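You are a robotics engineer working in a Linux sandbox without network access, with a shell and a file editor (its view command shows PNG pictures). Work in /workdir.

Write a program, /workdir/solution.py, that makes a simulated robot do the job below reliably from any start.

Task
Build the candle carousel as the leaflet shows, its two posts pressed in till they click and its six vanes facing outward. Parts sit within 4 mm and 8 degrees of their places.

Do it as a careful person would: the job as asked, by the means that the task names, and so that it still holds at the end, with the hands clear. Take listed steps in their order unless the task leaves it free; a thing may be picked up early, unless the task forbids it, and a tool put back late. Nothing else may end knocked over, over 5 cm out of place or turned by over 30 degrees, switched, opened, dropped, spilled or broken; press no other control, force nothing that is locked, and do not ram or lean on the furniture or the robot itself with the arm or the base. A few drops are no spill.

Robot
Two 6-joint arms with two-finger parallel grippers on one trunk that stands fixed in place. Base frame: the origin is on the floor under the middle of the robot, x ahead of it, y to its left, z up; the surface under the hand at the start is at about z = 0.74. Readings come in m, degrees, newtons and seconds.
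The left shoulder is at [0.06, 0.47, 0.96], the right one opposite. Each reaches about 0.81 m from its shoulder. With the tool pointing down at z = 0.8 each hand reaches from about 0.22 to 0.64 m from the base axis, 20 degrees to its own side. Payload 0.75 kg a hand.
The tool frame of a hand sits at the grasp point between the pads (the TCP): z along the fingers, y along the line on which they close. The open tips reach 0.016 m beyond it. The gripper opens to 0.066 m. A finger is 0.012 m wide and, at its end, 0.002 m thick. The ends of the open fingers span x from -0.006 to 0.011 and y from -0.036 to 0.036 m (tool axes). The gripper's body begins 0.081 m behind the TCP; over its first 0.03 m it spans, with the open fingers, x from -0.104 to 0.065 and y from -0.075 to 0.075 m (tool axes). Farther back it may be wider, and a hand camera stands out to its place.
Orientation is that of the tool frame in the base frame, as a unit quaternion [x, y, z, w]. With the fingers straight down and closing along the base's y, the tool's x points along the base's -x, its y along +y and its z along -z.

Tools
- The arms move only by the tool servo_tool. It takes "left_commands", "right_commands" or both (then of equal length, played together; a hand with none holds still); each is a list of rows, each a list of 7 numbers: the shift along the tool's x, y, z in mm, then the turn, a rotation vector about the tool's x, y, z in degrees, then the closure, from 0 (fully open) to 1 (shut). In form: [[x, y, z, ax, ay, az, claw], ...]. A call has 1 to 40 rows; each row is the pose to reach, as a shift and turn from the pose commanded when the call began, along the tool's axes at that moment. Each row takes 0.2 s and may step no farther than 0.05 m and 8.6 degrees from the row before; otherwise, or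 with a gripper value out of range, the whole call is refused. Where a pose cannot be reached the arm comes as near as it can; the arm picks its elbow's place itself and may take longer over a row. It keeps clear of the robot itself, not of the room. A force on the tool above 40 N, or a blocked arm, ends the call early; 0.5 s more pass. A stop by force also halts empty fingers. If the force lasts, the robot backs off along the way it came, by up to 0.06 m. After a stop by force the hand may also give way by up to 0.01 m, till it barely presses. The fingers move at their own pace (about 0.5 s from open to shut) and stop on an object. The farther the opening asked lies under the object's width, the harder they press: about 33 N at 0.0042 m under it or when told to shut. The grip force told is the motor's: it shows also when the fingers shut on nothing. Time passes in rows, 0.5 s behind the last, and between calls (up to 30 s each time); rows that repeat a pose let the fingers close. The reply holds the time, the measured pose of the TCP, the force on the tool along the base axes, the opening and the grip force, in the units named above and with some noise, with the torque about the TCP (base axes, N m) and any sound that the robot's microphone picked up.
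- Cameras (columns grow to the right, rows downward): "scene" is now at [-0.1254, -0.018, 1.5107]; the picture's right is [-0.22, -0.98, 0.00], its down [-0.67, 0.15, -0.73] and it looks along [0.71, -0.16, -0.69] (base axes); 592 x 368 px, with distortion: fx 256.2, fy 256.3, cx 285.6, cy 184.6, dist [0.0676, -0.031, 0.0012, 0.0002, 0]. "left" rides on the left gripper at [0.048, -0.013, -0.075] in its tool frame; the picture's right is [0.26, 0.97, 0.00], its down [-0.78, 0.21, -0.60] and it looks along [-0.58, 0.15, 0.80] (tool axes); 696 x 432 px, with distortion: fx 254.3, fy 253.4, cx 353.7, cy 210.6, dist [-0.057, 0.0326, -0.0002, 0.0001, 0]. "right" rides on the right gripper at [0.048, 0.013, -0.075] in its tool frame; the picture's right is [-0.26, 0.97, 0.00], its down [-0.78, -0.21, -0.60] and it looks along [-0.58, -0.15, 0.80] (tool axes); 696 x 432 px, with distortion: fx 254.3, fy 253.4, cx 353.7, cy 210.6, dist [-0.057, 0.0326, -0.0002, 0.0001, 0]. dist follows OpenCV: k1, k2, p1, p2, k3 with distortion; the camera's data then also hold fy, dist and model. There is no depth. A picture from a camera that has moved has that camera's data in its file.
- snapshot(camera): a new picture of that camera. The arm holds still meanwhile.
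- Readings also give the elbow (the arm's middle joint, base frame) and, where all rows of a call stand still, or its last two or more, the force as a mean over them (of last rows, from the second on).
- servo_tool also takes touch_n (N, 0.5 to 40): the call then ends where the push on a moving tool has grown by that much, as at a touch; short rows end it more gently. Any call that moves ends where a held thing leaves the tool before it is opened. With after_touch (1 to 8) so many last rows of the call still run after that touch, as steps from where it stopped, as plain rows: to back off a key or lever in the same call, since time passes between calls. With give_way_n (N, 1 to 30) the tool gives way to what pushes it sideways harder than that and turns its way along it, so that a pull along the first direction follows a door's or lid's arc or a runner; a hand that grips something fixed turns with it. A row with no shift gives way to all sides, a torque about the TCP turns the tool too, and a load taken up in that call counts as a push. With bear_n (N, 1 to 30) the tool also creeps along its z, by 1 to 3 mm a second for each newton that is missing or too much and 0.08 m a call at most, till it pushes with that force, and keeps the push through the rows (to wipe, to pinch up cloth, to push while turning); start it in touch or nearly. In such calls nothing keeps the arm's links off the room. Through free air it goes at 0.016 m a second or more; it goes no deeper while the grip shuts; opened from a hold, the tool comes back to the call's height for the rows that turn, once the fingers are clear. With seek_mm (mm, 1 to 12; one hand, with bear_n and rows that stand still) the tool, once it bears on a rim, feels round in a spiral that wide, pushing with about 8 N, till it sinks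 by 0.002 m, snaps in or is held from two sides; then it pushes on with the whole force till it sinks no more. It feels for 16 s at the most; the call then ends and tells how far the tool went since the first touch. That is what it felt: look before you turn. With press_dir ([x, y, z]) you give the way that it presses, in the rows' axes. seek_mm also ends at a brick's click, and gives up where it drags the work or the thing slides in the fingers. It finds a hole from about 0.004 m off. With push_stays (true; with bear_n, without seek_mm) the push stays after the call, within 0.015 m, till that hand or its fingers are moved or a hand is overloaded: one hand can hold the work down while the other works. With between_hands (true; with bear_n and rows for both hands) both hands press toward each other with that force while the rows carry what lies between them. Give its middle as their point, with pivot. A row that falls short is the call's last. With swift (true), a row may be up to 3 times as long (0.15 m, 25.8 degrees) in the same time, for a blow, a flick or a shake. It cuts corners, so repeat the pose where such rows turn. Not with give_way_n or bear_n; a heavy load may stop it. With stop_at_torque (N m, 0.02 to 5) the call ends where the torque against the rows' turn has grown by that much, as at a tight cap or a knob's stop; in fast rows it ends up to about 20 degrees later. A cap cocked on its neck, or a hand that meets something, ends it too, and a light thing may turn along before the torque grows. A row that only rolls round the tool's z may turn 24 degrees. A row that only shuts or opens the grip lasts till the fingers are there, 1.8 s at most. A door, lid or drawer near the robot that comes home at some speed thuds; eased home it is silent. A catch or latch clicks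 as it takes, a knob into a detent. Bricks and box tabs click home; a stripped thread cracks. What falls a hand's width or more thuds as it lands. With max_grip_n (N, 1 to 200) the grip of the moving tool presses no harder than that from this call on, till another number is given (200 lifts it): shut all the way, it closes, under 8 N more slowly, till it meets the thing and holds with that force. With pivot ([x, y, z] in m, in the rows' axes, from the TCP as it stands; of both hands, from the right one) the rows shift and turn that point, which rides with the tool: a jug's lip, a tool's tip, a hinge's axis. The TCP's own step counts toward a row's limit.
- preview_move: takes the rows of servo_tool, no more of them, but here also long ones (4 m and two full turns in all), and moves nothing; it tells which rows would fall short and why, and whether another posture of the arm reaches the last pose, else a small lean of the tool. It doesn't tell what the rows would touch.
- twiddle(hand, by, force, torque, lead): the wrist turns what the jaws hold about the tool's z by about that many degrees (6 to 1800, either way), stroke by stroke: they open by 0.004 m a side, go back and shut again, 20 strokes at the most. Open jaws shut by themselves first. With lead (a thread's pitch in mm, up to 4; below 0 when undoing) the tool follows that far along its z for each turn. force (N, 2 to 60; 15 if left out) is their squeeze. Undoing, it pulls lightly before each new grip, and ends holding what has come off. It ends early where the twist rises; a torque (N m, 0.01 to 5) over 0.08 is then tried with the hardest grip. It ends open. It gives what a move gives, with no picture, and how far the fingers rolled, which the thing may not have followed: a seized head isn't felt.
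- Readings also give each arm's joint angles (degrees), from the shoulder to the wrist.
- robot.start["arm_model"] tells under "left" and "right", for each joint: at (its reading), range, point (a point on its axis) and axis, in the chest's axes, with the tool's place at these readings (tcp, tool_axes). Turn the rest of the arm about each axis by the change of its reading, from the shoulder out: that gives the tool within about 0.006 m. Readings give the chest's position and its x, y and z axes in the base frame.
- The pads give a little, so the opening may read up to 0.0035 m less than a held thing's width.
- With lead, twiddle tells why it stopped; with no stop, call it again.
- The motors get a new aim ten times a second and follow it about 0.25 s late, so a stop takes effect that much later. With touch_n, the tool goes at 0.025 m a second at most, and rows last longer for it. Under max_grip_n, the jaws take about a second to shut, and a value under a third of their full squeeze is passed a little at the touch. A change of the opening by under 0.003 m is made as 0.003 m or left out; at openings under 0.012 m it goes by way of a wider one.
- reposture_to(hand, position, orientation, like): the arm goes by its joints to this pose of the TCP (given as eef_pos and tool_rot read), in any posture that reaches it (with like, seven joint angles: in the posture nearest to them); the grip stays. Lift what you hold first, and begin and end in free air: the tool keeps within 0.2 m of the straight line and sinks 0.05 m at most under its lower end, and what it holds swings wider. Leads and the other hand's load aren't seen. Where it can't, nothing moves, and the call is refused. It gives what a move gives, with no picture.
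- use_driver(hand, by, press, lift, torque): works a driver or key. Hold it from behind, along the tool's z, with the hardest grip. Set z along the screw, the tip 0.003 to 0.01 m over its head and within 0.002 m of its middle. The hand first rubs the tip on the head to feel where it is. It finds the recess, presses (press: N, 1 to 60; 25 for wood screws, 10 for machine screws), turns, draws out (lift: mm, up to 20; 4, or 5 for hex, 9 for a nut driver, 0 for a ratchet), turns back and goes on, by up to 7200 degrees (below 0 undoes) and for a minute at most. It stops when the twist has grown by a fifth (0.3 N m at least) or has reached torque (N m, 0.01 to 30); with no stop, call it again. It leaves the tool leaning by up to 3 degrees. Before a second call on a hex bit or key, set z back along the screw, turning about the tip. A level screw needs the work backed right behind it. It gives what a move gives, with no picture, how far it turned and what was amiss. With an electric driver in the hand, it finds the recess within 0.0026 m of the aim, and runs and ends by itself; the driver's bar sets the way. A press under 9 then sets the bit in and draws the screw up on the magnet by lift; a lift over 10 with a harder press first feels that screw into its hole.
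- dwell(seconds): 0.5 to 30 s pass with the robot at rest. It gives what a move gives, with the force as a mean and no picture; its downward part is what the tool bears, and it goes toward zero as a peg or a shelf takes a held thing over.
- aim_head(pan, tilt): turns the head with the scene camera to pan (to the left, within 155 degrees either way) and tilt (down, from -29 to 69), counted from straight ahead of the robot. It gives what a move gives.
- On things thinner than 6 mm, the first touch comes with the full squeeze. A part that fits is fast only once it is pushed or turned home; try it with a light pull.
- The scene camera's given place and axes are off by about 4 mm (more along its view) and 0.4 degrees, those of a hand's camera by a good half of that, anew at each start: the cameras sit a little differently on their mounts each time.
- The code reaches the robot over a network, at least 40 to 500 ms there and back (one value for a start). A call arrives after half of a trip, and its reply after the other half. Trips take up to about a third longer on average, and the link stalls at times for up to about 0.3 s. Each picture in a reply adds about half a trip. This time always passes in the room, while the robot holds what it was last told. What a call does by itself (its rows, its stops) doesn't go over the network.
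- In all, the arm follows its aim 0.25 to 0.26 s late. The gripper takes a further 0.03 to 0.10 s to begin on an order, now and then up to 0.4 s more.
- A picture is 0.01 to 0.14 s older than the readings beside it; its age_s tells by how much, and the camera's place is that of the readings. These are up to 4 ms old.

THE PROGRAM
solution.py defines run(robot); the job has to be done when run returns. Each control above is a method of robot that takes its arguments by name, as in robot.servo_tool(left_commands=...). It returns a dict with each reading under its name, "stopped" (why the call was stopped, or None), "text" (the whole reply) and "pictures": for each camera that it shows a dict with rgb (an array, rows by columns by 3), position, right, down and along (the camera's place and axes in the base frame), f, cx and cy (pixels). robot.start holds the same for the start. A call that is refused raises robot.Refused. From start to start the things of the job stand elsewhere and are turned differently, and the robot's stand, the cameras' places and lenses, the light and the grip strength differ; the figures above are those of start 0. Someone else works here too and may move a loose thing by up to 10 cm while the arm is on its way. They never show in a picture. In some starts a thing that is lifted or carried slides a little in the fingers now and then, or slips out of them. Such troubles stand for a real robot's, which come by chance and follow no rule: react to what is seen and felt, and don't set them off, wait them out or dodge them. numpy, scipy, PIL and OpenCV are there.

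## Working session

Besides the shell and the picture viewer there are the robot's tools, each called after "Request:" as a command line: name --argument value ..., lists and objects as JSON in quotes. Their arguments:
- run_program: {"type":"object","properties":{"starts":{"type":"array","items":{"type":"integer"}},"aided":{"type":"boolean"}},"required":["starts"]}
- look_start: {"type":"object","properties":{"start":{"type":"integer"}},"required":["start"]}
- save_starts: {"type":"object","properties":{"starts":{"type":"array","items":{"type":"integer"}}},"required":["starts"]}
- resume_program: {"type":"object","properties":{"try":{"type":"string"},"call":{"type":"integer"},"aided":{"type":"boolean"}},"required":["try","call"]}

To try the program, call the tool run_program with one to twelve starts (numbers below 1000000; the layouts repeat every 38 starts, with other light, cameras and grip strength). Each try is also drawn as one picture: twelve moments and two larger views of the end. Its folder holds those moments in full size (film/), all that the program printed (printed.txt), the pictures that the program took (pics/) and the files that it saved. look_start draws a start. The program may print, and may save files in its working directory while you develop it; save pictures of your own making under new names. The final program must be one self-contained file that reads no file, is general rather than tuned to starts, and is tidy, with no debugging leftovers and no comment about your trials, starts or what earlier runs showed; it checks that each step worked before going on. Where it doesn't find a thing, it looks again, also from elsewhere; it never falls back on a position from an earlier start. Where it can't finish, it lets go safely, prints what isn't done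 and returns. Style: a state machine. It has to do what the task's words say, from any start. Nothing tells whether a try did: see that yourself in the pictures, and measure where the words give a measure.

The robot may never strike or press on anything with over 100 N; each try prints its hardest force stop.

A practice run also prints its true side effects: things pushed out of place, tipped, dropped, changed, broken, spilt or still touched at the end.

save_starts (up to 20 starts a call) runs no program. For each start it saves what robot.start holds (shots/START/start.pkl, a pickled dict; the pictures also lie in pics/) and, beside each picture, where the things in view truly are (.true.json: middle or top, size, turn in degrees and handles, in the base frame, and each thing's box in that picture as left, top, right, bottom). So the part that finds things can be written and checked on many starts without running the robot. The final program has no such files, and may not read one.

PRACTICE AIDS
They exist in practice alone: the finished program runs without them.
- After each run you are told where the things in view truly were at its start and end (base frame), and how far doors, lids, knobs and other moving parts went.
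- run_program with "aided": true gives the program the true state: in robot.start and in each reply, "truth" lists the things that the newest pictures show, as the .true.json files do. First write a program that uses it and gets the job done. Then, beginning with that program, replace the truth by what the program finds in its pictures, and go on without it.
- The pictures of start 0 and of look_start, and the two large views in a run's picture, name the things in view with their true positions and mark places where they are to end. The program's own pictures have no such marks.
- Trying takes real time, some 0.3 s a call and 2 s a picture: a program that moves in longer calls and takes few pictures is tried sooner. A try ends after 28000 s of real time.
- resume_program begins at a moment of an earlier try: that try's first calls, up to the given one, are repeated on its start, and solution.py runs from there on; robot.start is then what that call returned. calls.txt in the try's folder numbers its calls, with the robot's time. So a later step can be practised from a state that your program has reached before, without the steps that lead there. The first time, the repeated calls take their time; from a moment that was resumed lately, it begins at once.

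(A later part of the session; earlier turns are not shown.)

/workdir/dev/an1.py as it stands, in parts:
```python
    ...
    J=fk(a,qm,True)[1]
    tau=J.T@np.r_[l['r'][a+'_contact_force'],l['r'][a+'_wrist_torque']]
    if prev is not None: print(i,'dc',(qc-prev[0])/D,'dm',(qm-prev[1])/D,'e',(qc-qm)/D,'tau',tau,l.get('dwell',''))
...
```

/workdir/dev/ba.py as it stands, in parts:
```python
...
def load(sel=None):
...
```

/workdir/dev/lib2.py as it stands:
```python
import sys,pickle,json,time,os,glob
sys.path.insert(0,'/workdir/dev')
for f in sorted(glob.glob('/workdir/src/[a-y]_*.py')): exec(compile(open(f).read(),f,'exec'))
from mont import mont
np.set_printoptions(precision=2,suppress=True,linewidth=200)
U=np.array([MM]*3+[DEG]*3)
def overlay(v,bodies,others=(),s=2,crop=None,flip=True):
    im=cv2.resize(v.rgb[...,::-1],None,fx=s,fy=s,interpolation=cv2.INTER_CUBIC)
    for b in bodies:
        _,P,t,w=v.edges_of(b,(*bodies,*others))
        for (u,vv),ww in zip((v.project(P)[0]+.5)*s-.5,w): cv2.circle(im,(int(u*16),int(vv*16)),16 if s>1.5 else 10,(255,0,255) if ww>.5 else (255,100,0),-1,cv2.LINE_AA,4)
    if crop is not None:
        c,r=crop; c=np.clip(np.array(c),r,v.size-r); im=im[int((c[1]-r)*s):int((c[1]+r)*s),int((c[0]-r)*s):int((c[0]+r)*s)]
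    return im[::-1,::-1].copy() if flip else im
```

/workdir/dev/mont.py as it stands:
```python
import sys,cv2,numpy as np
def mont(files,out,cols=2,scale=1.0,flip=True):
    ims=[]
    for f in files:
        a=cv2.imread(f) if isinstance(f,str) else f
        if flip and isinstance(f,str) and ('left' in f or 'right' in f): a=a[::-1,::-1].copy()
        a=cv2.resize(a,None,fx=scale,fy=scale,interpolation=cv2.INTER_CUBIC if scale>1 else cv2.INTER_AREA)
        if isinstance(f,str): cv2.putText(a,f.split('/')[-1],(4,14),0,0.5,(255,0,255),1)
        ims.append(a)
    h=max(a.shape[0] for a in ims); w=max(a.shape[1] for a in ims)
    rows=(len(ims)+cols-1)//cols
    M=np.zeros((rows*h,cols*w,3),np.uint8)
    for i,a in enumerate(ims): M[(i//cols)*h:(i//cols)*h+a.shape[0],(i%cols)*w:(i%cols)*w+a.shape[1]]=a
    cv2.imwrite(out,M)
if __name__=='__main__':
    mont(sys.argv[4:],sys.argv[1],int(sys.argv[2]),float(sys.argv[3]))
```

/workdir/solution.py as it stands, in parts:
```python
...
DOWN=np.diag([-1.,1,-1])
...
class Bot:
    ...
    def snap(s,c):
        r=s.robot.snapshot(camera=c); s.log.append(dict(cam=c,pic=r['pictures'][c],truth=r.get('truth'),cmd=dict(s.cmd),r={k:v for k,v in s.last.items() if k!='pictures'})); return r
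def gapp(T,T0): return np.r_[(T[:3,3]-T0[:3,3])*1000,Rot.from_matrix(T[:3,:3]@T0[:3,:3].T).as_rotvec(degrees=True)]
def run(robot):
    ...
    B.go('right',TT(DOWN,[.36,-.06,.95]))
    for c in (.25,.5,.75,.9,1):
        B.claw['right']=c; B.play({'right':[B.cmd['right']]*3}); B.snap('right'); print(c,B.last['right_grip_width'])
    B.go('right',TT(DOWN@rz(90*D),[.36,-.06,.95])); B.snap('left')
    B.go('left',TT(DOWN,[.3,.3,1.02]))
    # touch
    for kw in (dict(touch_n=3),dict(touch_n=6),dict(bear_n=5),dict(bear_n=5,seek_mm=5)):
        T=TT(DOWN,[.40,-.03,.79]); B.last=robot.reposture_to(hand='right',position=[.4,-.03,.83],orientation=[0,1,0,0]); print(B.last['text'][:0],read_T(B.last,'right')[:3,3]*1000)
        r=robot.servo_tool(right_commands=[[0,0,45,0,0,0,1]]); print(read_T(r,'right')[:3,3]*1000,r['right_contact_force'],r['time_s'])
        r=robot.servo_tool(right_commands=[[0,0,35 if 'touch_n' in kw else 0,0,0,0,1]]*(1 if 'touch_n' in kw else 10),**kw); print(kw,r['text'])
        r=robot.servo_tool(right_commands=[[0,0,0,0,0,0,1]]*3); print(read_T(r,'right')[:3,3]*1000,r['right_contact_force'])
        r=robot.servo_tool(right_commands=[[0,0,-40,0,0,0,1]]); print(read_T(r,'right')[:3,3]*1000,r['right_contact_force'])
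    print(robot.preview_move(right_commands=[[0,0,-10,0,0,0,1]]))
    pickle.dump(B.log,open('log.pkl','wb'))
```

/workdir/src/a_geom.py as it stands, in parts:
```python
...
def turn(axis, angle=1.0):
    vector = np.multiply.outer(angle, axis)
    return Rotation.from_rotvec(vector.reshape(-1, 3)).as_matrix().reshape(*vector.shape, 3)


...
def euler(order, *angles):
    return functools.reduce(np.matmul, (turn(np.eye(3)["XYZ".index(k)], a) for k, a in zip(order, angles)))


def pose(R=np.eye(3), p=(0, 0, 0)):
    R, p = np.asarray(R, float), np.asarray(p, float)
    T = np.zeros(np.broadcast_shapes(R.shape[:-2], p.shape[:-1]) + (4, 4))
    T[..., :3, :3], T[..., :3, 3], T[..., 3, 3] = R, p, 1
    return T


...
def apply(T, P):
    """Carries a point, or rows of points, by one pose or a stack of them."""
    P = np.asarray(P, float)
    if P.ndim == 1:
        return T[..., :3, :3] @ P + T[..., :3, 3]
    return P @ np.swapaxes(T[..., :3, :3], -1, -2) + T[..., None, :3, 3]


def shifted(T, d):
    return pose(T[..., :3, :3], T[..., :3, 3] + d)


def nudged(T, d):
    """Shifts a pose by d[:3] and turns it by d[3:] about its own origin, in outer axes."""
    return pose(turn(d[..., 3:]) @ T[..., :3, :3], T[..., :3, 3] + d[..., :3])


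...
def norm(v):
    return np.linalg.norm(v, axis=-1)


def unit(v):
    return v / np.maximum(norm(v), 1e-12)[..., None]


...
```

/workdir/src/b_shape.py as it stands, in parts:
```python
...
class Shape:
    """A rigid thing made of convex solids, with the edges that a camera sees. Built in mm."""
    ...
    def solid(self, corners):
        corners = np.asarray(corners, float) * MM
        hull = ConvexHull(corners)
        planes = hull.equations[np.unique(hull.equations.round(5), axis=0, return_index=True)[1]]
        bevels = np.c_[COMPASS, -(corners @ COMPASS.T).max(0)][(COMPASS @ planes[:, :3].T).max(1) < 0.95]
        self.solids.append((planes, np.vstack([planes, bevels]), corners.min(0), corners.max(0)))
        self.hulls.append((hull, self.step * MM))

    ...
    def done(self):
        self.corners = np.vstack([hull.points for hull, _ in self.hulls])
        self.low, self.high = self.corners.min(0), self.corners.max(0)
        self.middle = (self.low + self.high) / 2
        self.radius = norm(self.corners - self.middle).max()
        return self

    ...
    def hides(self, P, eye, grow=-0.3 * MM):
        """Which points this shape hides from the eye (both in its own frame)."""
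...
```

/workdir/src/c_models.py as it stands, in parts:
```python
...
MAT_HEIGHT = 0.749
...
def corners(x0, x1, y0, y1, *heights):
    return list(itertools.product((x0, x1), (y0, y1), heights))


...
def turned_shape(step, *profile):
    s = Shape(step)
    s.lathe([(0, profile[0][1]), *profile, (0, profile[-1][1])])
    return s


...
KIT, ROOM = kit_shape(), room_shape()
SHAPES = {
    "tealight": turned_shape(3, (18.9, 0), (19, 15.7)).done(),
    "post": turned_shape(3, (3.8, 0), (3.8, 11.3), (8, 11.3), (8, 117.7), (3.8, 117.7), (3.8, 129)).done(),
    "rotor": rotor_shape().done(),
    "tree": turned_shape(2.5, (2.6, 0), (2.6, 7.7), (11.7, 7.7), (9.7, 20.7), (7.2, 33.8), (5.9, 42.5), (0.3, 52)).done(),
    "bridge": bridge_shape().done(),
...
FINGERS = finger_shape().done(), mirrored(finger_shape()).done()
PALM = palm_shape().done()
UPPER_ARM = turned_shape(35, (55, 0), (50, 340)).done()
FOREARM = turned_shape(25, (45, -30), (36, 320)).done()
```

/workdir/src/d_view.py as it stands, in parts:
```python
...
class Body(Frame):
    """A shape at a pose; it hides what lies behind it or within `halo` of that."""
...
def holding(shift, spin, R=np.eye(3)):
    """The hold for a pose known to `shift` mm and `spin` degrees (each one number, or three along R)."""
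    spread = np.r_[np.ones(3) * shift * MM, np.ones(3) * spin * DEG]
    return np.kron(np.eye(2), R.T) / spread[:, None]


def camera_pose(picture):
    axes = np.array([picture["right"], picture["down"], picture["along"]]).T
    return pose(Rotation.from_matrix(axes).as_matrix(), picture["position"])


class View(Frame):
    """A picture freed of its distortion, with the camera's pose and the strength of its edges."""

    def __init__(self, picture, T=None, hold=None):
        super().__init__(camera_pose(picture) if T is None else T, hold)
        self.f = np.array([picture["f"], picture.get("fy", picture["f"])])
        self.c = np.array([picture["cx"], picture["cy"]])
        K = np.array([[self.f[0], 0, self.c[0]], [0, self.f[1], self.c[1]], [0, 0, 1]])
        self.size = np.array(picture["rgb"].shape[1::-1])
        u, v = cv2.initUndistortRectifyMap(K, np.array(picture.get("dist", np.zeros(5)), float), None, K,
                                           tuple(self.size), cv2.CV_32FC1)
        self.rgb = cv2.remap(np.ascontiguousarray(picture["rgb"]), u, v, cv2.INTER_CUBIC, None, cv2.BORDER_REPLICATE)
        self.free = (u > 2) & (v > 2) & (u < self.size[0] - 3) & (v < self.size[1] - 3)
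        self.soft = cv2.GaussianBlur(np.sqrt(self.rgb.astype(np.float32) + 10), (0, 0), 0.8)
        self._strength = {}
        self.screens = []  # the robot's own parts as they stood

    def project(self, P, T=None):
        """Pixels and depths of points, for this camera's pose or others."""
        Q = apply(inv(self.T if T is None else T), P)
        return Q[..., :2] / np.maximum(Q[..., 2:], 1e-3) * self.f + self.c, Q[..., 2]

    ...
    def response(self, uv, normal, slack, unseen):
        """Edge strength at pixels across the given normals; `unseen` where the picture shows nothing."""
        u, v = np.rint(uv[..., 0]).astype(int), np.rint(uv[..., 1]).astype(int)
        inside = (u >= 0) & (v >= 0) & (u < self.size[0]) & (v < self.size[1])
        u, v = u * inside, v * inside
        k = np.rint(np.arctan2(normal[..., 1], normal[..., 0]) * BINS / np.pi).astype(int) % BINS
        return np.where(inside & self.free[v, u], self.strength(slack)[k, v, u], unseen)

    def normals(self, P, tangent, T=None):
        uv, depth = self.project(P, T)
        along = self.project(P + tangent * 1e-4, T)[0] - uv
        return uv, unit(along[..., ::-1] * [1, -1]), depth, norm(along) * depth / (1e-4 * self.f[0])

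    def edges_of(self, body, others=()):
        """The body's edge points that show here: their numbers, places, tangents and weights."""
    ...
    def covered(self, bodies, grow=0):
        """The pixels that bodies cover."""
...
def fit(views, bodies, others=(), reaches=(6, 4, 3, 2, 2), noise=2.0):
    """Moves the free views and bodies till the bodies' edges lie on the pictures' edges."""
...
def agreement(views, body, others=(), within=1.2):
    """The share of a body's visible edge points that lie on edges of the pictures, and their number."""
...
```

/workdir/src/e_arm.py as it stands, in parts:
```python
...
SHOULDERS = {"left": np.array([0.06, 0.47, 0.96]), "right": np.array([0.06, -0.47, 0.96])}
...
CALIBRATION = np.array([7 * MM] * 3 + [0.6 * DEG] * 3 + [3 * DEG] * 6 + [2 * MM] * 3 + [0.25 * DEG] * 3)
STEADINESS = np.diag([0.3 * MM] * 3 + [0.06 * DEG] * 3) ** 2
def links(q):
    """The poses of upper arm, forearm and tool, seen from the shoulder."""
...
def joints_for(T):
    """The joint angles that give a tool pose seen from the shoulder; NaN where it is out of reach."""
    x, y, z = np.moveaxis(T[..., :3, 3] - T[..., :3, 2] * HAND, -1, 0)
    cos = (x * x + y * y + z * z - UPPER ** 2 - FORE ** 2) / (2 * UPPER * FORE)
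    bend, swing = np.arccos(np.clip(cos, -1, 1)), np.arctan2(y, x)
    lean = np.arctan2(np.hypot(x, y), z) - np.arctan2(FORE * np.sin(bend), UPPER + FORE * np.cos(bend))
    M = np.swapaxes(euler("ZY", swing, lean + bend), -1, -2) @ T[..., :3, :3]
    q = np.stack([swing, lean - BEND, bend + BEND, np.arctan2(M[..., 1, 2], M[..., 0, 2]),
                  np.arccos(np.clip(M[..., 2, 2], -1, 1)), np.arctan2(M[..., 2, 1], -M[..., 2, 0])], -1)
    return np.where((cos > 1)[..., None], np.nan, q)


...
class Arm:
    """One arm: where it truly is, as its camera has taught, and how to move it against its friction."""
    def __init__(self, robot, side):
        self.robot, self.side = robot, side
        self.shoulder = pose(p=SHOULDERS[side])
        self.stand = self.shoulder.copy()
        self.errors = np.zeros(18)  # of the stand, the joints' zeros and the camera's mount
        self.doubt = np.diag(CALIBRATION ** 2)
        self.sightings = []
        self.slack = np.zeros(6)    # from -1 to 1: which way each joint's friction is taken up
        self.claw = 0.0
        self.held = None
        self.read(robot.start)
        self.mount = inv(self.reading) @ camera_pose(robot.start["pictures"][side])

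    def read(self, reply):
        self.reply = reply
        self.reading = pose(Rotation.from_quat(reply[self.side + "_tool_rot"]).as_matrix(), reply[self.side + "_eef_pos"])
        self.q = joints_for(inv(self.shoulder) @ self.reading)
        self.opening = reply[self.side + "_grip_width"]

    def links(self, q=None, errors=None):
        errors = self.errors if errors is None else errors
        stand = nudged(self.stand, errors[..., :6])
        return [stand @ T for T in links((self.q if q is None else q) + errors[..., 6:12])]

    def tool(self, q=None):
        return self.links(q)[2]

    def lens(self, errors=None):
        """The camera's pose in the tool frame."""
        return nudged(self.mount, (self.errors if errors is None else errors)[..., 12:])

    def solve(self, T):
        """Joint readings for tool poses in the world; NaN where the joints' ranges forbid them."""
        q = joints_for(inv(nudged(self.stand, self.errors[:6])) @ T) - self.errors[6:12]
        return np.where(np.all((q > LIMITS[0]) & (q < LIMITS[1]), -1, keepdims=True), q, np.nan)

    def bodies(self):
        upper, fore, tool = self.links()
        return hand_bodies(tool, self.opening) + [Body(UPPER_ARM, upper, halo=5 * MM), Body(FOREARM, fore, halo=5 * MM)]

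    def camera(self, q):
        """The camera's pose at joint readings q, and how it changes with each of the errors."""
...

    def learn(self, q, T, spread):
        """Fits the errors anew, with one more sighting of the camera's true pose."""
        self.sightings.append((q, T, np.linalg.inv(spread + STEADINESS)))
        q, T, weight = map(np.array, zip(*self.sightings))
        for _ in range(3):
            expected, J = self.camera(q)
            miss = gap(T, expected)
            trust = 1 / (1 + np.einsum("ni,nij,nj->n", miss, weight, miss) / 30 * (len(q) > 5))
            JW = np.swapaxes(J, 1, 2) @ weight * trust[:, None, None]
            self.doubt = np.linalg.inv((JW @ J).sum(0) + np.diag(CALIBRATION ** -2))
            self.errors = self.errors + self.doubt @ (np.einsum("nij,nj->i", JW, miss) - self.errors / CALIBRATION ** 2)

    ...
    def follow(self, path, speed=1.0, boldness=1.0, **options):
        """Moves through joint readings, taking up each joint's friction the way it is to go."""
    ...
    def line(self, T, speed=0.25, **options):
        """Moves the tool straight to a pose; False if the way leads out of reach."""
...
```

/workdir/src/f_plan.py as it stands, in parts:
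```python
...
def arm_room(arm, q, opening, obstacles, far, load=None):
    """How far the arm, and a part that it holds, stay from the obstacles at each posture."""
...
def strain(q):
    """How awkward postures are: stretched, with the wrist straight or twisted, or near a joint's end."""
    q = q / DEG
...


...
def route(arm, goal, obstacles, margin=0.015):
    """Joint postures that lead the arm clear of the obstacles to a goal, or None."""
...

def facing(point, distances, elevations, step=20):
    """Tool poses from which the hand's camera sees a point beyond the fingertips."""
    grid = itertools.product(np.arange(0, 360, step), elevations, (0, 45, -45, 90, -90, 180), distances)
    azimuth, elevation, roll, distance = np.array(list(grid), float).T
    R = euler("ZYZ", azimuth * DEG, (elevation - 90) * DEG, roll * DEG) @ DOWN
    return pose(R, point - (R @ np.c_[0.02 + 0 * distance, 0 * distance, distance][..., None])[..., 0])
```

```bash
cd /workdir; cat > src/g_shop.py <<'E'
# ----------------------------------------------------------------------------- the workshop

class Trouble(Exception):
    """A step went wrong in a way that a fresh look may mend."""


class Part(Body):
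    def __init__(self, kind, T):
        super().__init__(SHAPES[kind], T)
        self.kind = kind
        self.grasp = None  # its pose in the frame of the tool that holds it
        self.seat = None   # where it has been built in


def best_of(view, P, tangent, weight, cameras, slack):
    """The camera pose under which edge points best meet the picture's edges."""
    normal = view.normals(P, tangent)[1]
    scores = [view.response(view.project(P, some)[0], normal, slack, 0.25) @ weight
              for some in np.array_split(cameras, 1 + len(cameras) // 500)]
    return cameras[np.argmax(np.concatenate(scores))]


def grid(*spans):
    """All combinations of values, each given as (half its range, its step)."""
    return np.array(list(itertools.product(*(np.arange(-half, half + step / 2, step) for half, step in spans))))


class Workshop:
    """The robot and what it knows of the bench."""

    def __init__(self, robot):
        self.robot = robot
        self.arms = [Arm(robot, side) for side in SHOULDERS]
        self.kit, self.room = Body(KIT, np.eye(4)), Body(ROOM, np.eye(4))
        self.base = Body(DECK, np.eye(4))
        self.parts = []

    def other(self, arm):
        return self.arms[arm is self.arms[0]]

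    def carry(self):
        for arm in self.arms:
            if arm.held:
                arm.held.T = arm.tool() @ arm.held.grasp

    def things(self, *without):
        self.carry()
        return [self.kit, self.room, self.base] + [part for part in self.parts if part not in without]

    def obstacles(self, arm, *without):
        return self.things(arm.held, *without) + self.other(arm).bodies()

    def screen(self, view, doubt=0.0):
        """Tells a view where the robot stands in it; `doubt` widens the other arm's share."""
        for arm in self.arms:
            for body in arm.bodies():
                own = view.arm is arm
                if not own or body.shape in FINGERS:
                    body.halo += 0 if own else doubt
                    view.screens.append(body)
        view.screens.append(self.base)

    def find_kit(self):
        """Finds the mat with the base in the head's picture and makes that the world frame."""
        view = View(self.robot.snapshot(camera="scene")["pictures"]["scene"], hold=holding(4, 0.4))
        eye, start = view.T, pose(p=(0.48, 0, MAT_HEIGHT))
        kit = Body(KIT, start)
        _, P, tangent, weight = view.edges_of(kit)
        view.free &= ~view.covered([body for arm in self.arms for body in arm.bodies()], 6)
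        x, y, spin = grid((0.15, 0.01), (0.3, 0.01), (18 * DEG, 3 * DEG)).T
        cameras = start @ inv(pose(turn(Z, spin), start[:3, 3] + np.c_[x, y, 0 * x])) @ eye
        found = eye @ inv(best_of(view, P[::3], tangent[::3], weight[::3], cameras, 3)) @ start
        kit = Body(KIT, found, holding((20, 20, 2), (0.1, 0.1, 5)))
        fit([view], [kit], reaches=(6, 4, 3, 2, 2, 2))
        if agreement([view], kit)[0] < 0.45:
            return False
        self.base.T = inv(kit.T)
        for arm in self.arms:
            arm.stand = self.base.T @ arm.shoulder
        return True

    def overview(self):
        picture = self.robot.snapshot(camera="scene")["pictures"]["scene"]
        view = View(picture, self.base.T @ camera_pose(picture), holding(4, 0.4))
        self.screen(view, 5 * MM)
        fit([view], [self.kit], self.things(self.room), (4, 3, 2, 2))
        view.hold = None
        return view

    def shoot(self, arm):
        """A picture of a hand's camera, placed by the kit in it, which also teaches the arm its errors."""
        picture = self.robot.snapshot(camera=arm.side)["pictures"][arm.side]
        arm.q = joints_for(inv(arm.shoulder) @ camera_pose(picture) @ inv(arm.mount))
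        expected, J = arm.camera(arm.q)
        spread = np.sqrt(np.diag(J @ arm.doubt @ J.T))
        lost = spread[3:].max() > 0.4 * DEG
        view = View(picture, expected, holding(3 + 2 * spread[:3] / MM, 0.6 + 2 * spread[3:] / DEG), arm)
        self.screen(view, 4 * self.other(arm).vagueness())
        if lost:
            fingers, view.screens = view.screens, []
            P, tangent, weight = view.edges_of(self.kit)[1:]
            view.free &= ~view.covered(fingers, 10)
            for slack, span, step in ((4, min(3 * spread[3:].max() / DEG, 9), 1), (2, 1, 0.5)):
                swing = turn(grid((span, step), (span, step), (span, 2 * step)) * DEG)
                view.T = best_of(view, P[::2], tangent[::2], weight[::2], view.T @ pose(swing), slack)
        known = [part for part in self.things() if isinstance(part, Part)]
        fit([view], [self.kit], known, (12, 10, 8, 6, 4, 3, 2, 2) if lost else (4, 3, 2, 2))
        share, count = agreement([view], self.kit, known)
        view.hold = None
        if share > 0.6 and count > 100:
            arm.learn(arm.q, view.T, view.spread)
            expected = arm.camera(arm.q)[0]
            view.T = nudged(expected, STEADINESS @ np.linalg.solve(STEADINESS + view.spread, gap(view.T, expected)))
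        else:
            view.T = expected
        view.screens = []
        self.screen(view, 4 * self.other(arm).vagueness())
        return view

    def travel(self, arm, q, *without):
        path = route(arm, q, self.obstacles(arm, *without))
        if path is None:
            raise Trouble(f"the {arm.side} arm finds no way")
        arm.follow(path, 0.7 if arm.held else 1.0)
        if arm.reply["stopped"]:
            raise Trouble(f"the {arm.side} arm was stopped")

    def park(self, arm):
        if np.abs(arm.q - arm.rest).max() > 10 * DEG:
            self.travel(arm, arm.rest)

    def vantage(self, arm, marks, distances, elevations, unlike=(), without=(), more=()):
        """The posture from which the arm's camera best sees some points, or None."""
        point = marks.mean(0)
        T = facing(point, distances, elevations)
        q = arm.solve(T)
        eye = apply(T, arm.lens()[:3, 3])
        cost = 0.5 * strain(q) + 5 * norm(eye - point) + 0.2 * norm(q - arm.q)
        for seen_from in unlike:
            cost += 2 * np.sum(unit(eye - point) * unit(seen_from - point), 1) ** 4
        few = np.argsort(np.nan_to_num(cost, nan=np.inf))[:min(np.isfinite(cost).sum(), 400)]
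        obstacles = self.obstacles(arm) + list(more)
        few = few[arm_room(arm, q[few], arm.opening, obstacles, 0.03, arm.held) > 0.025]
        best, least = None, np.inf
        for i in few[:80]:
            if cost[i] < least:
                hidden = np.zeros(len(marks), bool)
                for body in obstacles:
                    if body not in without:
                        hidden |= body.shape.hides(apply(inv(body.T), marks), apply(inv(body.T), eye[i]), body.halo)
                if cost[i] + 6 * hidden.mean() < least:
                    best, least = q[i], cost[i] + 6 * hidden.mean()
        return best

    def calibrate(self, arm):
        """Shows the arm's camera the arm's side of the bench from many postures."""
        side = np.sign(SHOULDERS[arm.side][1])
        views = []
        tour = [(0, 130, 0), (-130, 40, 45), (-130, 170, -45), (-110, 310, 90), (20, 320, 0), (150, 290, -45),
                (60, 200, -90), (-60, 220, 180)]
        for x, y, roll in tour:
            T = facing(np.array([x, side * y, 0]) * MM, (0.26 if len(arm.sightings) < 2 else 0.2,), (50, 65, 80), (roll,))
            q = arm.solve(T)
            cost = strain(q) + (T[:, 2, 2] + 1) * 3
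            cost[arm_room(arm, np.nan_to_num(q), arm.opening, self.obstacles(arm), 0.05) < 0.04] = np.inf
            if np.isfinite(cost.min()):
                self.travel(arm, q[np.argmin(cost)])
                views.append(self.shoot(arm))
        return views


E
python - <<'E'
s=open('src/d_view.py').read()
s=s.replace('''    def __init__(self, picture, T=None, hold=None):
        super().__init__(camera_pose(picture) if T is None else T, hold)
''','''    def __init__(self, picture, T=None, hold=None, arm=None):
        super().__init__(camera_pose(picture) if T is None else T, hold)
        self.arm = arm
''')
open('src/d_view.py','w').write(s)
s=open('src/f_plan.py').read()
s=s.replace('''def facing(point, distances, elevations, step=20):''','''def facing(point, distances, elevations, rolls=(0, 45, -45, 90, -90, 180)):''')
s=s.replace('''    grid = itertools.product(np.arange(0, 360, step), elevations, (0, 45, -45, 90, -90, 180), distances)
    azimuth, elevation, roll, distance = np.array(list(grid), float).T
''','''    ways = itertools.product(np.arange(0, 360, 20), elevations, rolls, distances)
    azimuth, elevation, roll, distance = np.array(list(ways), float).T
''')
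open('src/f_plan.py','w').write(s)
s=open('src/c_models.py').read()
s=s.replace('''FOREARM = turned_shape(25, (45, -30), (36, 320)).done()
''','''FOREARM = turned_shape(25, (45, -30), (36, 320)).done()
DECK = Shape(100)
DECK.solid(corners(-300, 130, -600, 600, 0, 835))
DECK.done()
''')
open('src/c_models.py','w').write(s)
s=open('src/e_arm.py').read()
s=s.replace('''        self.claw = 0.0
''','''        self.rest = np.array([-15 * np.sign(SHOULDERS[side][1]), -25, 100, 0, 85, 0]) * DEG
        self.claw = 0.0
''')
s=s.replace('''    def learn(self''','''    def vagueness(self):
        """How far the tool may lie from where it is thought to be."""
        J = self.camera(self.q)[1][:3]
        return np.sqrt(np.linalg.eigvalsh(J @ self.doubt @ J.T)[-1])

    def learn(self''')
open('src/e_arm.py','w').write(s)
E
cat > dev/build.py <<'E'
import sys,glob
s=''.join(open(f).read().rstrip('\n')+'\n\n\n' for f in sorted(glob.glob('/workdir/src/[a-z]_*.py'))).rstrip('\n')+'\n'
for a in sys.argv[1:]: s+='\n\n'+open(f'/workdir/dev/{a}.py').read()
open('/workdir/solution.py','w').write(s); compile(s,'s','exec'); print(len(s.splitlines()),'lines')
E
cat > dev/spy.py <<'E'
import pickle, time, os, traceback, copy
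np.set_printoptions(precision=2, suppress=True, linewidth=200)
U = np.array([MM] * 3 + [DEG] * 3)
class Spy:
    """dev: logs every call"""
    def __init__(s, robot):
        s.r, s.start, s.n, s.log, s.Refused, s.t, s.truth = robot, robot.start, 0, [], robot.Refused, 0, robot.start.get('truth')
    def __getattr__(s, name):
        if name.startswith('__'): raise AttributeError(name)
        def call(**kw):
            out = getattr(s.r, name)(**kw); s.n += 1; s.t = out.get('time_s', s.t)
            if out.get('truth'): s.truth = out['truth']
            s.log.append((s.n, name, kw, {k: v for k, v in out.items() if k not in ('pictures',)}))
            extra = [l for l in out['text'].split('\n') if l and l.split(':')[0].replace('left_', '').replace('right_', '') not in
                     ('time_s', 'eef_pos', 'tool_rot', 'contact_force', 'wrist_torque', 'grip_width', 'grasp_force', 'joint angles', 'elbow', 'mean force', 'chest position', 'chest axes', 'head pan, tilt') and 'allow a turn' not in l]
            if extra and name != 'snapshot': print(f'   [{s.n}] {name}:', ' | '.join(extra)[:400])
            return out
        return call
def overlay(v, bodies, others=(), s=2, crop=None, flip=True):
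    im = cv2.resize(v.rgb[..., ::-1], None, fx=s, fy=s, interpolation=cv2.INTER_CUBIC)
    for b in bodies:
        _, P, t, w = v.edges_of(b, (*bodies, *others))
        for (u, vv), ww in zip((v.project(P)[0] + .5) * s - .5, w): cv2.circle(im, (int(u * 16), int(vv * 16)), 16 if s > 1.5 else 10, (255, 0, 255) if ww > .5 else (255, 100, 0), -1, cv2.LINE_AA, 4)
    if crop is not None:
        c, r = crop; c = np.clip(np.array(c), r, v.size - r); im = im[int((c[1] - r) * s):int((c[1] + r) * s), int((c[0] - r) * s):int((c[0] + r) * s)]
    return im[::-1, ::-1].copy() if flip else im
SHOTS = {}
_shoot = Workshop.shoot
def shoot(self, arm):
    v = _shoot(self, arm); v.n = self.robot.n
    SHOTS[v.n] = dict(side=arm.side, T=v.T.copy(), q=arm.q.copy(), tool=arm.tool(), opening=arm.opening, parts=[(p.kind, p.T.copy()) for p in self.parts],
                      screens=[([*FINGERS, PALM, UPPER_ARM, FOREARM, DECK].index(b.shape), b.T.copy(), b.halo) for b in v.screens])
    return v
Workshop.shoot = shoot
def dump(shop):
    st = dict(base=shop.base.T, arms=[{k: v for k, v in a.__dict__.items() if k not in ('robot', 'held', 'reply')} for a in shop.arms],
              parts=[(p.kind, p.T, p.grasp, [a.held is p for a in shop.arms]) for p in shop.parts])
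    pickle.dump(st, open(f'state_{shop.robot.n:04d}.pkl', 'wb')); print(f'state {shop.robot.n} t={shop.robot.t}')
def restore(shop, path):
    st = pickle.load(open(path, 'rb')); shop.base.T = st['base']
    for a, d in zip(shop.arms, st['arms']): a.__dict__.update(d)
    for kind, T, grasp, held in st['parts']:
        p = Part(kind, T); p.grasp = grasp; shop.parts.append(p)
        for a, h in zip(shop.arms, held):
            if h: a.held = p
def finish(robot):
    pickle.dump(dict(calls=robot.log, shots=SHOTS), open('log.pkl', 'wb'))
E
cat > dev/e1.py <<'E'
def run(robot):
    robot = Spy(robot); t0 = time.time(); c0 = time.process_time()
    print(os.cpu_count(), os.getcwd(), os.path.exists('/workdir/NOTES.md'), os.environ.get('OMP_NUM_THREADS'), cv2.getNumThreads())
    try:
        shop = Workshop(robot)
        for arm in shop.arms: arm.follow([arm.rest])
        robot.aim_head(pan=0, tilt=52)
        print(shop.find_kit(), gap(inv(shop.base.T), np.eye(4)) / U)
        for arm in shop.arms:
            V = shop.calibrate(arm); print(arm.side, len(V), len(arm.sightings), arm.vagueness() / MM, arm.errors / CALIBRATION)
            print([round(agreement([v], shop.kit)[0], 2) for v in V])
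            shop.park(arm)
        shop.overview()
        dump(shop); print('cpu', time.process_time() - c0, time.time() - t0)
        rng = np.random.default_rng(0)
        for arm in shop.arms:
            sg = np.sign(SHOULDERS[arm.side][1]); E = []
            while len(E) < 12:
                T = pose(euler('ZYZ', -sg * rng.uniform(10, 80) * DEG, -rng.uniform(0, 55) * DEG, rng.choice([0, 0, 90, -90]) * DEG) @ DOWN, [rng.uniform(-.15, .05), sg * rng.uniform(0, .1), rng.uniform(.1, .2)])
                q = arm.solve(T)
                if not strain(q) < 1.5 or arm_room(arm, q[None], .066, shop.obstacles(arm), .06)[0] < .05: continue
                e = []
                def err(T): g = gap(arm.tool(), T) / U; e.append(np.r_[g[:3], norm(g[3:])])
                shop.travel(arm, q); err(T)
                for dz in (12, 6, 3): T = shifted(T, -Z * dz * MM); arm.line(T); err(T)
                arm.follow([arm.q]); err(T)
                T = shifted(T, X * 1.5 * MM)
                for k in range(3): arm.line(T, boldness=.85); err(T)
                T = shifted(T, Z * 8 * MM); arm.line(T); err(T)
                T = shifted(T, -Z * 8 * MM); arm.line(T); err(T)
                E.append(e)
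            E = np.array(E); print(arm.side); print(np.c_[E.mean(0), E.std(0)])
            shop.park(arm)
    except Exception: traceback.print_exc(file=__import__('sys').stdout)
    finish(robot)
E
python dev/build.py spy e1; (for i in $(seq 30); do sleep 10; top -bn1 | head -12 | tail -6; done > /tmp/top.txt 2>&1 &)
```

```text
1162 lines
```

Request:
run_program --starts '[36,11,26]' --aided true

```text
start 36: the program ran to its end; ended at 461 s after 281 calls; force stops 0; side effects: none; picture: runs/010_start36/film.png
truly, at the start (base frame, m): red tealight middle [0.333, -0.104, 0.757], turned -159.0 degrees; red tealight middle [0.314, 0.023, 0.757], turned -106.0 degrees; red tealight middle [0.316, 0.15, 0.757], turned 57.0 degrees; red tealight middle [0.402, 0.132, 0.757], turned -90.0 degrees; carousel rotor middle [0.475, 0.232, 0.829], turned -90.0 degrees; little tree middle [0.58, 0.157, 0.784], turned -90.0 degrees; little tree middle [0.58, 0.107, 0.784], turned -90.0 degrees; bridge bar middle [0.59, -0.283, 0.765], turned -90.0 degrees; vane hub middle [0.495, 0.117, 0.768], turned -90.0 degrees; carousel vane middle [0.371, -0.208, 0.767], turned 0.0 degrees; carousel vane middle [0.371, -0.273, 0.767], turned 0.0 degrees; carousel vane middle [0.424, -0.333, 0.771], turned -3.0 degrees; carousel vane middle [0.486, -0.208, 0.767], turned 0.0 degrees; carousel vane middle [0.468, -0.294, 0.765], turned 163.0 degrees; carousel vane middle [0.334, -0.418, 0.754], turned -1.0 degrees; carousel post middle [0.58, 0.262, 0.817], turned -90.0 degrees
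truly, at the end (base frame, m): red tealight middle [0.333, -0.104, 0.757], turned -159.0 degrees; red tealight middle [0.314, 0.023, 0.757], turned -106.0 degrees; red tealight middle [0.316, 0.15, 0.757], turned 57.0 degrees; red tealight middle [0.402, 0.132, 0.757], turned -90.0 degrees; carousel rotor middle [0.475, 0.232, 0.829], turned -90.0 degrees; little tree middle [0.58, 0.157, 0.784], turned -90.0 degrees; little tree middle [0.58, 0.107, 0.784], turned -90.0 degrees; bridge bar middle [0.59, -0.283, 0.765], turned -90.0 degrees; vane hub middle [0.495, 0.117, 0.768], turned -90.0 degrees; carousel vane middle [0.371, -0.208, 0.767], turned 0.0 degrees; carousel vane middle [0.371, -0.273, 0.767], turned 0.0 degrees; carousel vane middle [0.424, -0.333, 0.771], turned -3.0 degrees; carousel vane middle [0.486, -0.208, 0.767], turned 0.0 degrees; carousel vane middle [0.468, -0.294, 0.765], turned 163.0 degrees; carousel vane middle [0.334, -0.418, 0.754], turned -1.0 degrees; carousel post middle [0.58, 0.262, 0.817], turned -90.0 degrees
2 /workdir/runs/010_start36 True 1 2
True [481.79 -57.39 749.04  -0.    -0.     0.25]
left 8 8 0.48128865784855807 [ 0.5   0.11 -0.08  0.02 -0.52  0.03  0.14  0.03  0.2  -0.33  0.07  0.38  0.52 -1.    0.45 -0.65 -0.13  0.12]
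[np.float64(0.87), np.float64(0.84), np.float64(0.81), np.float64(0.78), np.float64(0.81), np.float64(0.83), np.float64(0.85), np.float64(0.82)]
right 8 7 0.4501999803078631 [-0.52  0.26 -0.05 -0.26 -0.55  0.06  0.3   0.19 -0.17 -0.82 -0.41  0.14 -1.24  0.16 -0.13  0.53  0.06 -0.04]
[np.float64(0.88), np.float64(0.82), np.float64(0.73), np.float64(0.79), np.float64(0.78), np.float64(0.86), np.float64(0.77), np.float64(0.81)]
state 39 t=70.8
cpu 3.9048282410000006 72.07801628112793
left
[[ 0.05 -0.24  0.23  0.7   1.56  1.51  2.87  0.39]
 [-0.65 -0.26  0.14  0.47  1.36  0.77  2.45  0.2 ]
 [ 0.2   0.1   0.92  0.5   1.09  0.99  1.98  0.23]
 [-0.03  0.21 -0.61  0.42  1.1   1.16  1.23  0.27]
 [-0.1   0.23 -1.13  0.45  1.09  1.25  1.25  0.27]
 [-0.    0.02 -0.39  0.47  1.11  0.91  1.54  0.18]
 [ 0.56  0.1   0.12  0.4   0.76  0.97  1.64  0.17]
 [-0.37  0.43 -1.34  0.62  0.76  1.11  1.37  0.22]
 [-0.24  0.86 -2.95  0.67  0.74  0.86  1.76  0.27]
 [ 0.03 -0.09  2.01  0.53  0.8   0.98  1.34  0.21]]
right
[[ 0.32  0.    0.99  0.69  1.57  1.41  1.5   0.41]
 [-0.26  0.71 -1.06  0.67  1.83  1.52  1.69  0.25]
 [ 0.13 -0.36  0.1   0.58  1.09  1.34  0.76  0.25]
 [-0.17  0.02 -0.35  0.53  0.65  1.05  1.15  0.33]
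 [-0.37 -0.05 -0.93  0.55  0.7   1.1   1.25  0.35]
 [-0.95 -0.48 -0.99  0.54  1.16  1.13  0.88  0.14]
 [ 0.4   0.12  0.51  0.41  0.7   0.81  0.69  0.21]
 [ 0.98 -0.42  0.11  0.53  0.58  1.23  0.78  0.21]
 [-0.16 -0.55 -0.25  0.61  1.21  1.35  2.3   0.24]
 [-0.27  0.28 -0.45  0.45  1.05  1.53  1.91  0.27]]

start 11: the program ran to its end; ended at 478 s after 281 calls; force stops 0; side effects: none; picture: runs/010_start11/film.png
truly, at the start (base frame, m): red tealight middle [0.315, -0.043, 0.757], turned -78.0 degrees; red tealight middle [0.327, 0.298, 0.757], turned 40.0 degrees; red tealight middle [0.32, 0.022, 0.757], turned -22.0 degrees; red tealight middle [0.379, 0.398, 0.755], turned -47.0 degrees; carousel rotor middle [0.672, 0.34, 0.829], turned -168.0 degrees; little tree middle [0.58, 0.257, 0.784], turned -90.0 degrees; little tree middle [0.58, 0.207, 0.784], turned -90.0 degrees; bridge bar middle [0.59, -0.183, 0.765], turned -90.0 degrees; vane hub middle [0.431, 0.243, 0.768], turned 141.0 degrees; carousel vane middle [0.37, -0.307, 0.754], turned 18.0 degrees; carousel vane middle [0.371, -0.173, 0.767], turned 0.0 degrees; carousel vane middle [0.371, -0.238, 0.767], turned 0.0 degrees; carousel vane middle [0.486, -0.108, 0.767], turned 0.0 degrees; carousel vane middle [0.372, -0.123, 0.772], turned 154.0 degrees; carousel vane middle [0.517, -0.226, 0.761], turned 2.0 degrees; carousel post middle [0.58, 0.362, 0.817], turned -90.0 degrees
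truly, at the end (base frame, m): red tealight middle [0.315, -0.043, 0.757], turned -78.0 degrees; red tealight middle [0.327, 0.298, 0.757], turned 40.0 degrees; red tealight middle [0.32, 0.022, 0.757], turned -22.0 degrees; red tealight middle [0.379, 0.398, 0.755], turned -47.0 degrees; carousel rotor middle [0.672, 0.34, 0.829], turned -168.0 degrees; little tree middle [0.58, 0.257, 0.784], turned -90.0 degrees; little tree middle [0.58, 0.207, 0.784], turned -90.0 degrees; bridge bar middle [0.59, -0.183, 0.765], turned -90.0 degrees; vane hub middle [0.431, 0.243, 0.768], turned 141.0 degrees; carousel vane middle [0.37, -0.307, 0.754], turned 18.0 degrees; carousel vane middle [0.371, -0.173, 0.767], turned 0.0 degrees; carousel vane middle [0.371, -0.238, 0.767], turned 0.0 degrees; carousel vane middle [0.486, -0.108, 0.767], turned 0.0 degrees; carousel vane middle [0.372, -0.123, 0.772], turned 154.0 degrees; carousel vane middle [0.517, -0.226, 0.761], turned 2.0 degrees; carousel post middle [0.58, 0.362, 0.817], turned -90.0 degrees
2 /workdir/runs/010_start11 True 1 2
True [479.46  43.72 749.35   0.02  -0.    -0.22]
left 8 8 0.4074270815284826 [ 0.87  0.44 -0.3   0.12 -0.14 -0.   -0.02 -0.01 -0.03 -0.12  0.54 -0.4   0.08  0.27  0.11 -0.32 -0.03 -0.06]
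[np.float64(0.85), np.float64(0.86), np.float64(0.87), np.float64(0.86), np.float64(0.89), np.float64(0.88), np.float64(0.8), np.float64(0.89)]
right 8 7 0.47568214803504794 [ 0.27  0.57 -0.04 -0.19  0.82 -0.   -0.02 -0.13 -0.02 -0.2   0.43 -0.97 -2.23  0.82  0.81 -1.38 -0.27 -0.23]
[np.float64(0.86), np.float64(0.81), np.float64(0.85), np.float64(0.81), np.float64(0.82), np.float64(0.18), np.float64(0.75), np.float64(0.9)]
state 39 t=70.7
cpu 4.002068294 71.628981590271
left
[[ 0.1   0.12  0.52  0.65  1.78  1.32  2.23  0.33]
 [-0.29  0.55 -0.78  0.49  1.4   1.02  1.82  0.21]
 [-0.34  0.18  0.16  0.4   0.97  0.95  0.87  0.15]
 [ 0.4   0.16  0.13  0.41  0.55  0.85  1.02  0.15]
 [ 0.47  0.24 -0.23  0.43  0.68  0.85  0.91  0.17]
 [-0.67 -0.67 -0.37  0.51  1.07  0.94  1.34  0.22]
 [ 1.05 -0.26  0.85  0.48  1.37  0.82  1.22  0.19]
 [-0.01  1.01 -1.31  0.51  0.75  0.62  1.66  0.24]
 [-0.3  -0.13  0.45  0.61  1.47  1.66  2.4   0.3 ]
 [-0.26 -0.43 -0.46  0.55  1.17  1.46  1.67  0.21]]
right
[[ 1.14  0.07  0.92  0.72  1.9   2.89  2.26  0.41]
 [-0.44 -0.25 -1.31  0.56  1.42  1.42  1.68  0.25]
 [ 0.35 -0.09  0.06  0.6   1.17  1.22  1.44  0.31]
 [ 0.14 -0.12 -1.    0.54  0.98  1.29  3.01  0.28]
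 [ 0.03 -0.19 -1.21  0.55  0.86  1.41  2.91  0.29]
 [-1.35 -0.12 -0.    0.5   0.94  1.18  3.    0.19]
 [ 0.6  -0.16  0.02  0.41  0.81  0.75  1.88  0.15]
 [ 0.67 -0.19  0.24  0.41  1.13  0.84  2.02  0.16]
 [-0.26 -0.3  -0.85  0.55  1.42  0.98  2.78  0.29]
 [-0.42  0.57  0.38  0.55  1.46  1.58  2.29  0.34]]

start 26: the program ran to its end; ended at 422 s after 281 calls; force stops 0; side effects: none; picture: runs/010_start26/film.png
truly, at the start (base frame, m): red tealight middle [0.31, -0.078, 0.757], turned -94.0 degrees; red tealight middle [0.298, 0.081, 0.757], turned 8.0 degrees; red tealight middle [0.643, 0.131, 0.757], turned 62.0 degrees; red tealight middle [0.356, 0.029, 0.757], turned 90.0 degrees; carousel rotor middle [0.458, 0.186, 0.829], turned 47.0 degrees; little tree middle [0.58, 0.057, 0.784], turned -90.0 degrees; little tree middle [0.58, 0.007, 0.784], turned -90.0 degrees; bridge bar middle [0.59, -0.383, 0.765], turned -90.0 degrees; vane hub middle [0.498, 0.033, 0.768], turned -93.0 degrees; carousel vane middle [0.371, -0.308, 0.767], turned 0.0 degrees; carousel vane middle [0.409, -0.545, 0.752], turned -29.0 degrees; carousel vane middle [0.376, -0.411, 0.758], turned 79.0 degrees; carousel vane middle [0.32, -0.175, 0.761], turned 97.0 degrees; carousel vane middle [0.486, -0.373, 0.767], turned 0.0 degrees; carousel vane middle [0.494, -0.49, 0.761], turned -111.0 degrees; carousel post middle [0.58, 0.162, 0.817], turned -90.0 degrees
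truly, at the end (base frame, m): red tealight middle [0.31, -0.078, 0.757], turned -94.0 degrees; red tealight middle [0.298, 0.081, 0.757], turned 8.0 degrees; red tealight middle [0.643, 0.131, 0.757], turned 62.0 degrees; red tealight middle [0.356, 0.029, 0.757], turned 90.0 degrees; carousel rotor middle [0.458, 0.186, 0.829], turned 47.0 degrees; little tree middle [0.58, 0.057, 0.784], turned -90.0 degrees; little tree middle [0.58, 0.007, 0.784], turned -90.0 degrees; bridge bar middle [0.59, -0.383, 0.765], turned -90.0 degrees; vane hub middle [0.498, 0.033, 0.768], turned -93.0 degrees; carousel vane middle [0.371, -0.308, 0.767], turned 0.0 degrees; carousel vane middle [0.409, -0.545, 0.752], turned -29.0 degrees; carousel vane middle [0.376, -0.411, 0.758], turned 79.0 degrees; carousel vane middle [0.32, -0.175, 0.761], turned 97.0 degrees; carousel vane middle [0.486, -0.373, 0.767], turned 0.0 degrees; carousel vane middle [0.494, -0.49, 0.761], turned -111.0 degrees; carousel post middle [0.58, 0.162, 0.817], turned -90.0 degrees
2 /workdir/runs/010_start26 True 1 2
True [ 481.69 -156.75  748.75    0.01   -0.01   -0.04]
left 8 8 0.8068927108745471 [ 0.62  0.23  0.05  0.24 -0.65 -0.02 -0.09  0.06  0.13  0.23  0.06 -0.9  -0.37  0.55  0.42  0.9  -0.16 -0.12]
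[np.float64(0.91), np.float64(0.9), np.float64(0.88), np.float64(0.81), np.float64(0.86), np.float64(0.86), np.float64(0.89), np.float64(0.72)]
right 8 7 0.4363624774573584 [-0.19  0.33 -0.04  0.03 -0.39 -0.01 -0.04  0.07  0.05 -0.01 -0.31 -0.94 -0.36  0.76  0.64 -0.17  0.13 -0.17]
[np.float64(0.87), np.float64(0.86), np.float64(0.82), np.float64(0.86), np.float64(0.79), np.float64(0.89), np.float64(0.77), np.float64(0.89)]
state 39 t=63.9
cpu 3.4001168280000003 65.84563994407654
left
[[-0.02  0.09  0.64  0.75  1.22  0.76  2.79  0.3 ]
 [-0.05  0.    1.87  0.59  1.51  0.76  2.12  0.26]
 [-0.13 -0.15  1.07  0.5   1.6   0.93  1.84  0.15]
 [-0.17  0.34 -1.15  0.48  0.74  0.68  1.45  0.22]
 [-0.28  0.3  -1.37  0.49  0.98  0.83  1.33  0.2 ]
 [-0.71 -0.01 -0.38  0.39  1.23  1.02  1.35  0.14]
 [ 0.43  0.04  0.23  0.38  0.68  0.7   2.1   0.09]
 [ 0.56 -0.05 -0.48  0.42  0.97  0.83  2.11  0.18]
 [-0.73  1.04 -5.6   0.83  1.    0.91  2.31  0.31]
 [-0.03 -0.65  2.41  0.53  1.13  0.64  2.12  0.24]]
right
[[-0.06 -0.49  0.36  0.8   2.    1.52  1.83  0.36]
 [-0.12  0.62 -0.86  0.62  0.8   1.41  1.89  0.18]
 [ 0.25 -0.51  0.4   0.47  0.57  0.97  0.47  0.27]
 [-0.55  0.28 -0.51  0.5   0.52  0.84  0.86  0.27]
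 [-0.69  0.22 -0.94  0.55  0.52  0.93  0.72  0.31]
 [-0.6  -0.82 -0.8   0.62  1.2   1.12  1.08  0.25]
 [ 0.11  0.35 -0.02  0.54  0.62  0.98  0.87  0.34]
 [ 0.36  0.11  0.68  0.5   0.99  0.91  1.05  0.23]
 [-0.18  0.05  0.82  0.52  0.77  0.97  1.69  0.22]
 [-0.04  0.68 -0.56  0.64  0.86  0.87  1.69  0.25]]
```

```bash
cd /workdir; head -30 /tmp/top.txt; cat > dev/plot.py <<'E'
import numpy as np,cv2
def panel(series,w=1400,h=200,title='',xr=None,yr=None):
    im=np.full((h,w,3),255,np.uint8)
    xs=np.concatenate([np.asarray(s[0],float) for s in series]); ys=np.concatenate([np.asarray(s[1],float) for s in series])
    x0,x1=xr or (np.nanmin(xs),np.nanmax(xs)); y0,y1=yr or (np.nanmin(ys),np.nanmax(ys))
    f=lambda x,y:(int(40+(x-x0)/(x1-x0+1e-9)*(w-50)),int(h-15-(y-y0)/(y1-y0+1e-9)*(h-30)))
    for y in np.linspace(y0,y1,5): cv2.line(im,f(x0,y),f(x1,y),(225,)*3); cv2.putText(im,f'{y:.2f}',(0,f(x0,y)[1]+3),0,.33,(0,0,0))
    for x in np.linspace(x0,x1,7): cv2.putText(im,f'{x:.1f}',(f(x,y0)[0]-12,h-3),0,.33,(0,0,0))
    for s in series:
        P=[f(x,y) for x,y in zip(s[0],s[1]) if np.isfinite(x+y)]
        if len(s)>3: cv2.polylines(im,[np.array(P)],False,s[2],1,cv2.LINE_AA)
        else:
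            for p in P: cv2.circle(im,p,2,s[2],-1,cv2.LINE_AA)
    cv2.putText(im,title,(50,12),0,.45,(0,0,0)); return im
E
cat > dev/an6.py <<'E'
exec(open('dev/lib2.py').read())
from plot import panel
def series(run,side):
    L=pickle.load(open(f'runs/{run}/log.pkl','rb'))['calls']; st=pickle.load(open(f"shots/{int(run.split('start')[1])%38}/start.pkl",'rb'))
    sh=pose(p=SHOULDERS[side]); rd=lambda r: joints_for(inv(sh)@pose(Rotation.from_quat(r[side+'_tool_rot']).as_matrix(),r[side+'_eef_pos']))
    q=rd(st); C=links(q+sag(q))[2]; Q=[q];CC=[joints_for(C)];N=[0];R=[1]
    for n,name,kw,r in L:
        if name=='servo_tool' and side+'_commands' in kw:
            row=np.array(kw[side+'_commands'][-1]); C=C@pose(turn(row[3:6]*DEG),row[:3]*MM); Q.append(rd(r)); CC.append(joints_for(C)); N.append(n); R.append(len(kw[side+'_commands']))
    return np.array(Q)/DEG,np.array(CC)/DEG,np.array(N),np.array(R)
if __name__=='__main__':
    Q,C,N,R=series(sys.argv[1],sys.argv[2]); E=C-Q; dQ=np.r_[Q[:1]*0,np.diff(Q,axis=0)]; k=np.arange(len(Q)); ims=[]
    for j in range(6):
        up,dn=dQ[:,j]>.15,dQ[:,j]<-.15; big=R>6
        ims.append(panel([(k,E[:,j],(170,)*3,'l'),(k[up],E[up,j],(0,0,255)),(k[dn],E[dn,j],(255,0,0)),(k[big],E[:,j].min()+0*k[big],(0,160,0))],title=f'J{j+1}'))
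    cv2.imwrite('pics/m.png',np.vstack(ims))
E
OMP_NUM_THREADS=1 python dev/an6.py 010_start36 left
```

```text
  PID USER      PR  NI    VIRT    RES    SHR S  %CPU  %MEM     TIME+ COMMAND
    1 root      10 -10   65248  12976   9996 S   0.0   0.3   0:36.11 process_a+
    2 root      20   0       0      0      0 S   0.0   0.0   0:00.00 kthreadd
    3 root      20   0       0      0      0 S   0.0   0.0   0:00.00 pool_work+
    4 root       0 -20       0      0      0 I   0.0   0.0   0:00.00 kworker/R+
    5 root       0 -20       0      0      0 I   0.0   0.0   0:00.00 kworker/R+
  PID USER      PR  NI    VIRT    RES    SHR S  %CPU  %MEM     TIME+ COMMAND
    1 root      10 -10   65248  12976   9996 S   0.0   0.3   0:36.12 process_a+
    2 root      20   0       0      0      0 S   0.0   0.0   0:00.00 kthreadd
    3 root      20   0       0      0      0 S   0.0   0.0   0:00.00 pool_work+
    4 root       0 -20       0      0      0 I   0.0   0.0   0:00.00 kworker/R+
    5 root       0 -20       0      0      0 I   0.0   0.0   0:00.00 kworker/R+
  PID USER      PR  NI    VIRT    RES    SHR S  %CPU  %MEM     TIME+ COMMAND
    1 root      10 -10   65248  12976   9996 S   0.0   0.3   0:36.14 process_a+
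    2 root      20   0       0      0      0 S   0.0   0.0   0:00.00 kthreadd
    3 root      20   0       0      0      0 S   0.0   0.0   0:00.00 pool_work+
    4 root       0 -20       0      0      0 I   0.0   0.0   0:00.00 kworker/R+
    5 root       0 -20       0      0      0 I   0.0   0.0   0:00.00 kworker/R+
  PID USER      PR  NI    VIRT    RES    SHR S  %CPU  %MEM     TIME+ COMMAND
    1 root      10 -10   69968  16624   9996 S   4.9   0.4   0:36.21 process_a+
  429 root      20   0   23180  17564   5548 S   4.9   0.4   1:34.83 python3.13
    2 root      20   0       0      0      0 S   0.0   0.0   0:00.00 kthreadd
    3 root      20   0       0      0      0 S   0.0   0.0   0:00.00 pool_work+
    4 root       0 -20       0      0      0 I   0.0   0.0   0:00.00 kworker/R+
  PID USER      PR  NI    VIRT    RES    SHR S  %CPU  %MEM     TIME+ COMMAND
    1 root      10 -10   68776  15544   9996 S   0.0   0.4   0:36.25 process_a+
    2 root      20   0       0      0      0 S   0.0   0.0   0:00.00 kthreadd
    3 root      20   0       0      0      0 S   0.0   0.0   0:00.00 pool_work+
    4 root       0 -20       0      0      0 I   0.0   0.0   0:00.00 kworker/R+
    5 root       0 -20       0      0      0 I   0.0   0.0   0:00.00 kworker/R+
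```

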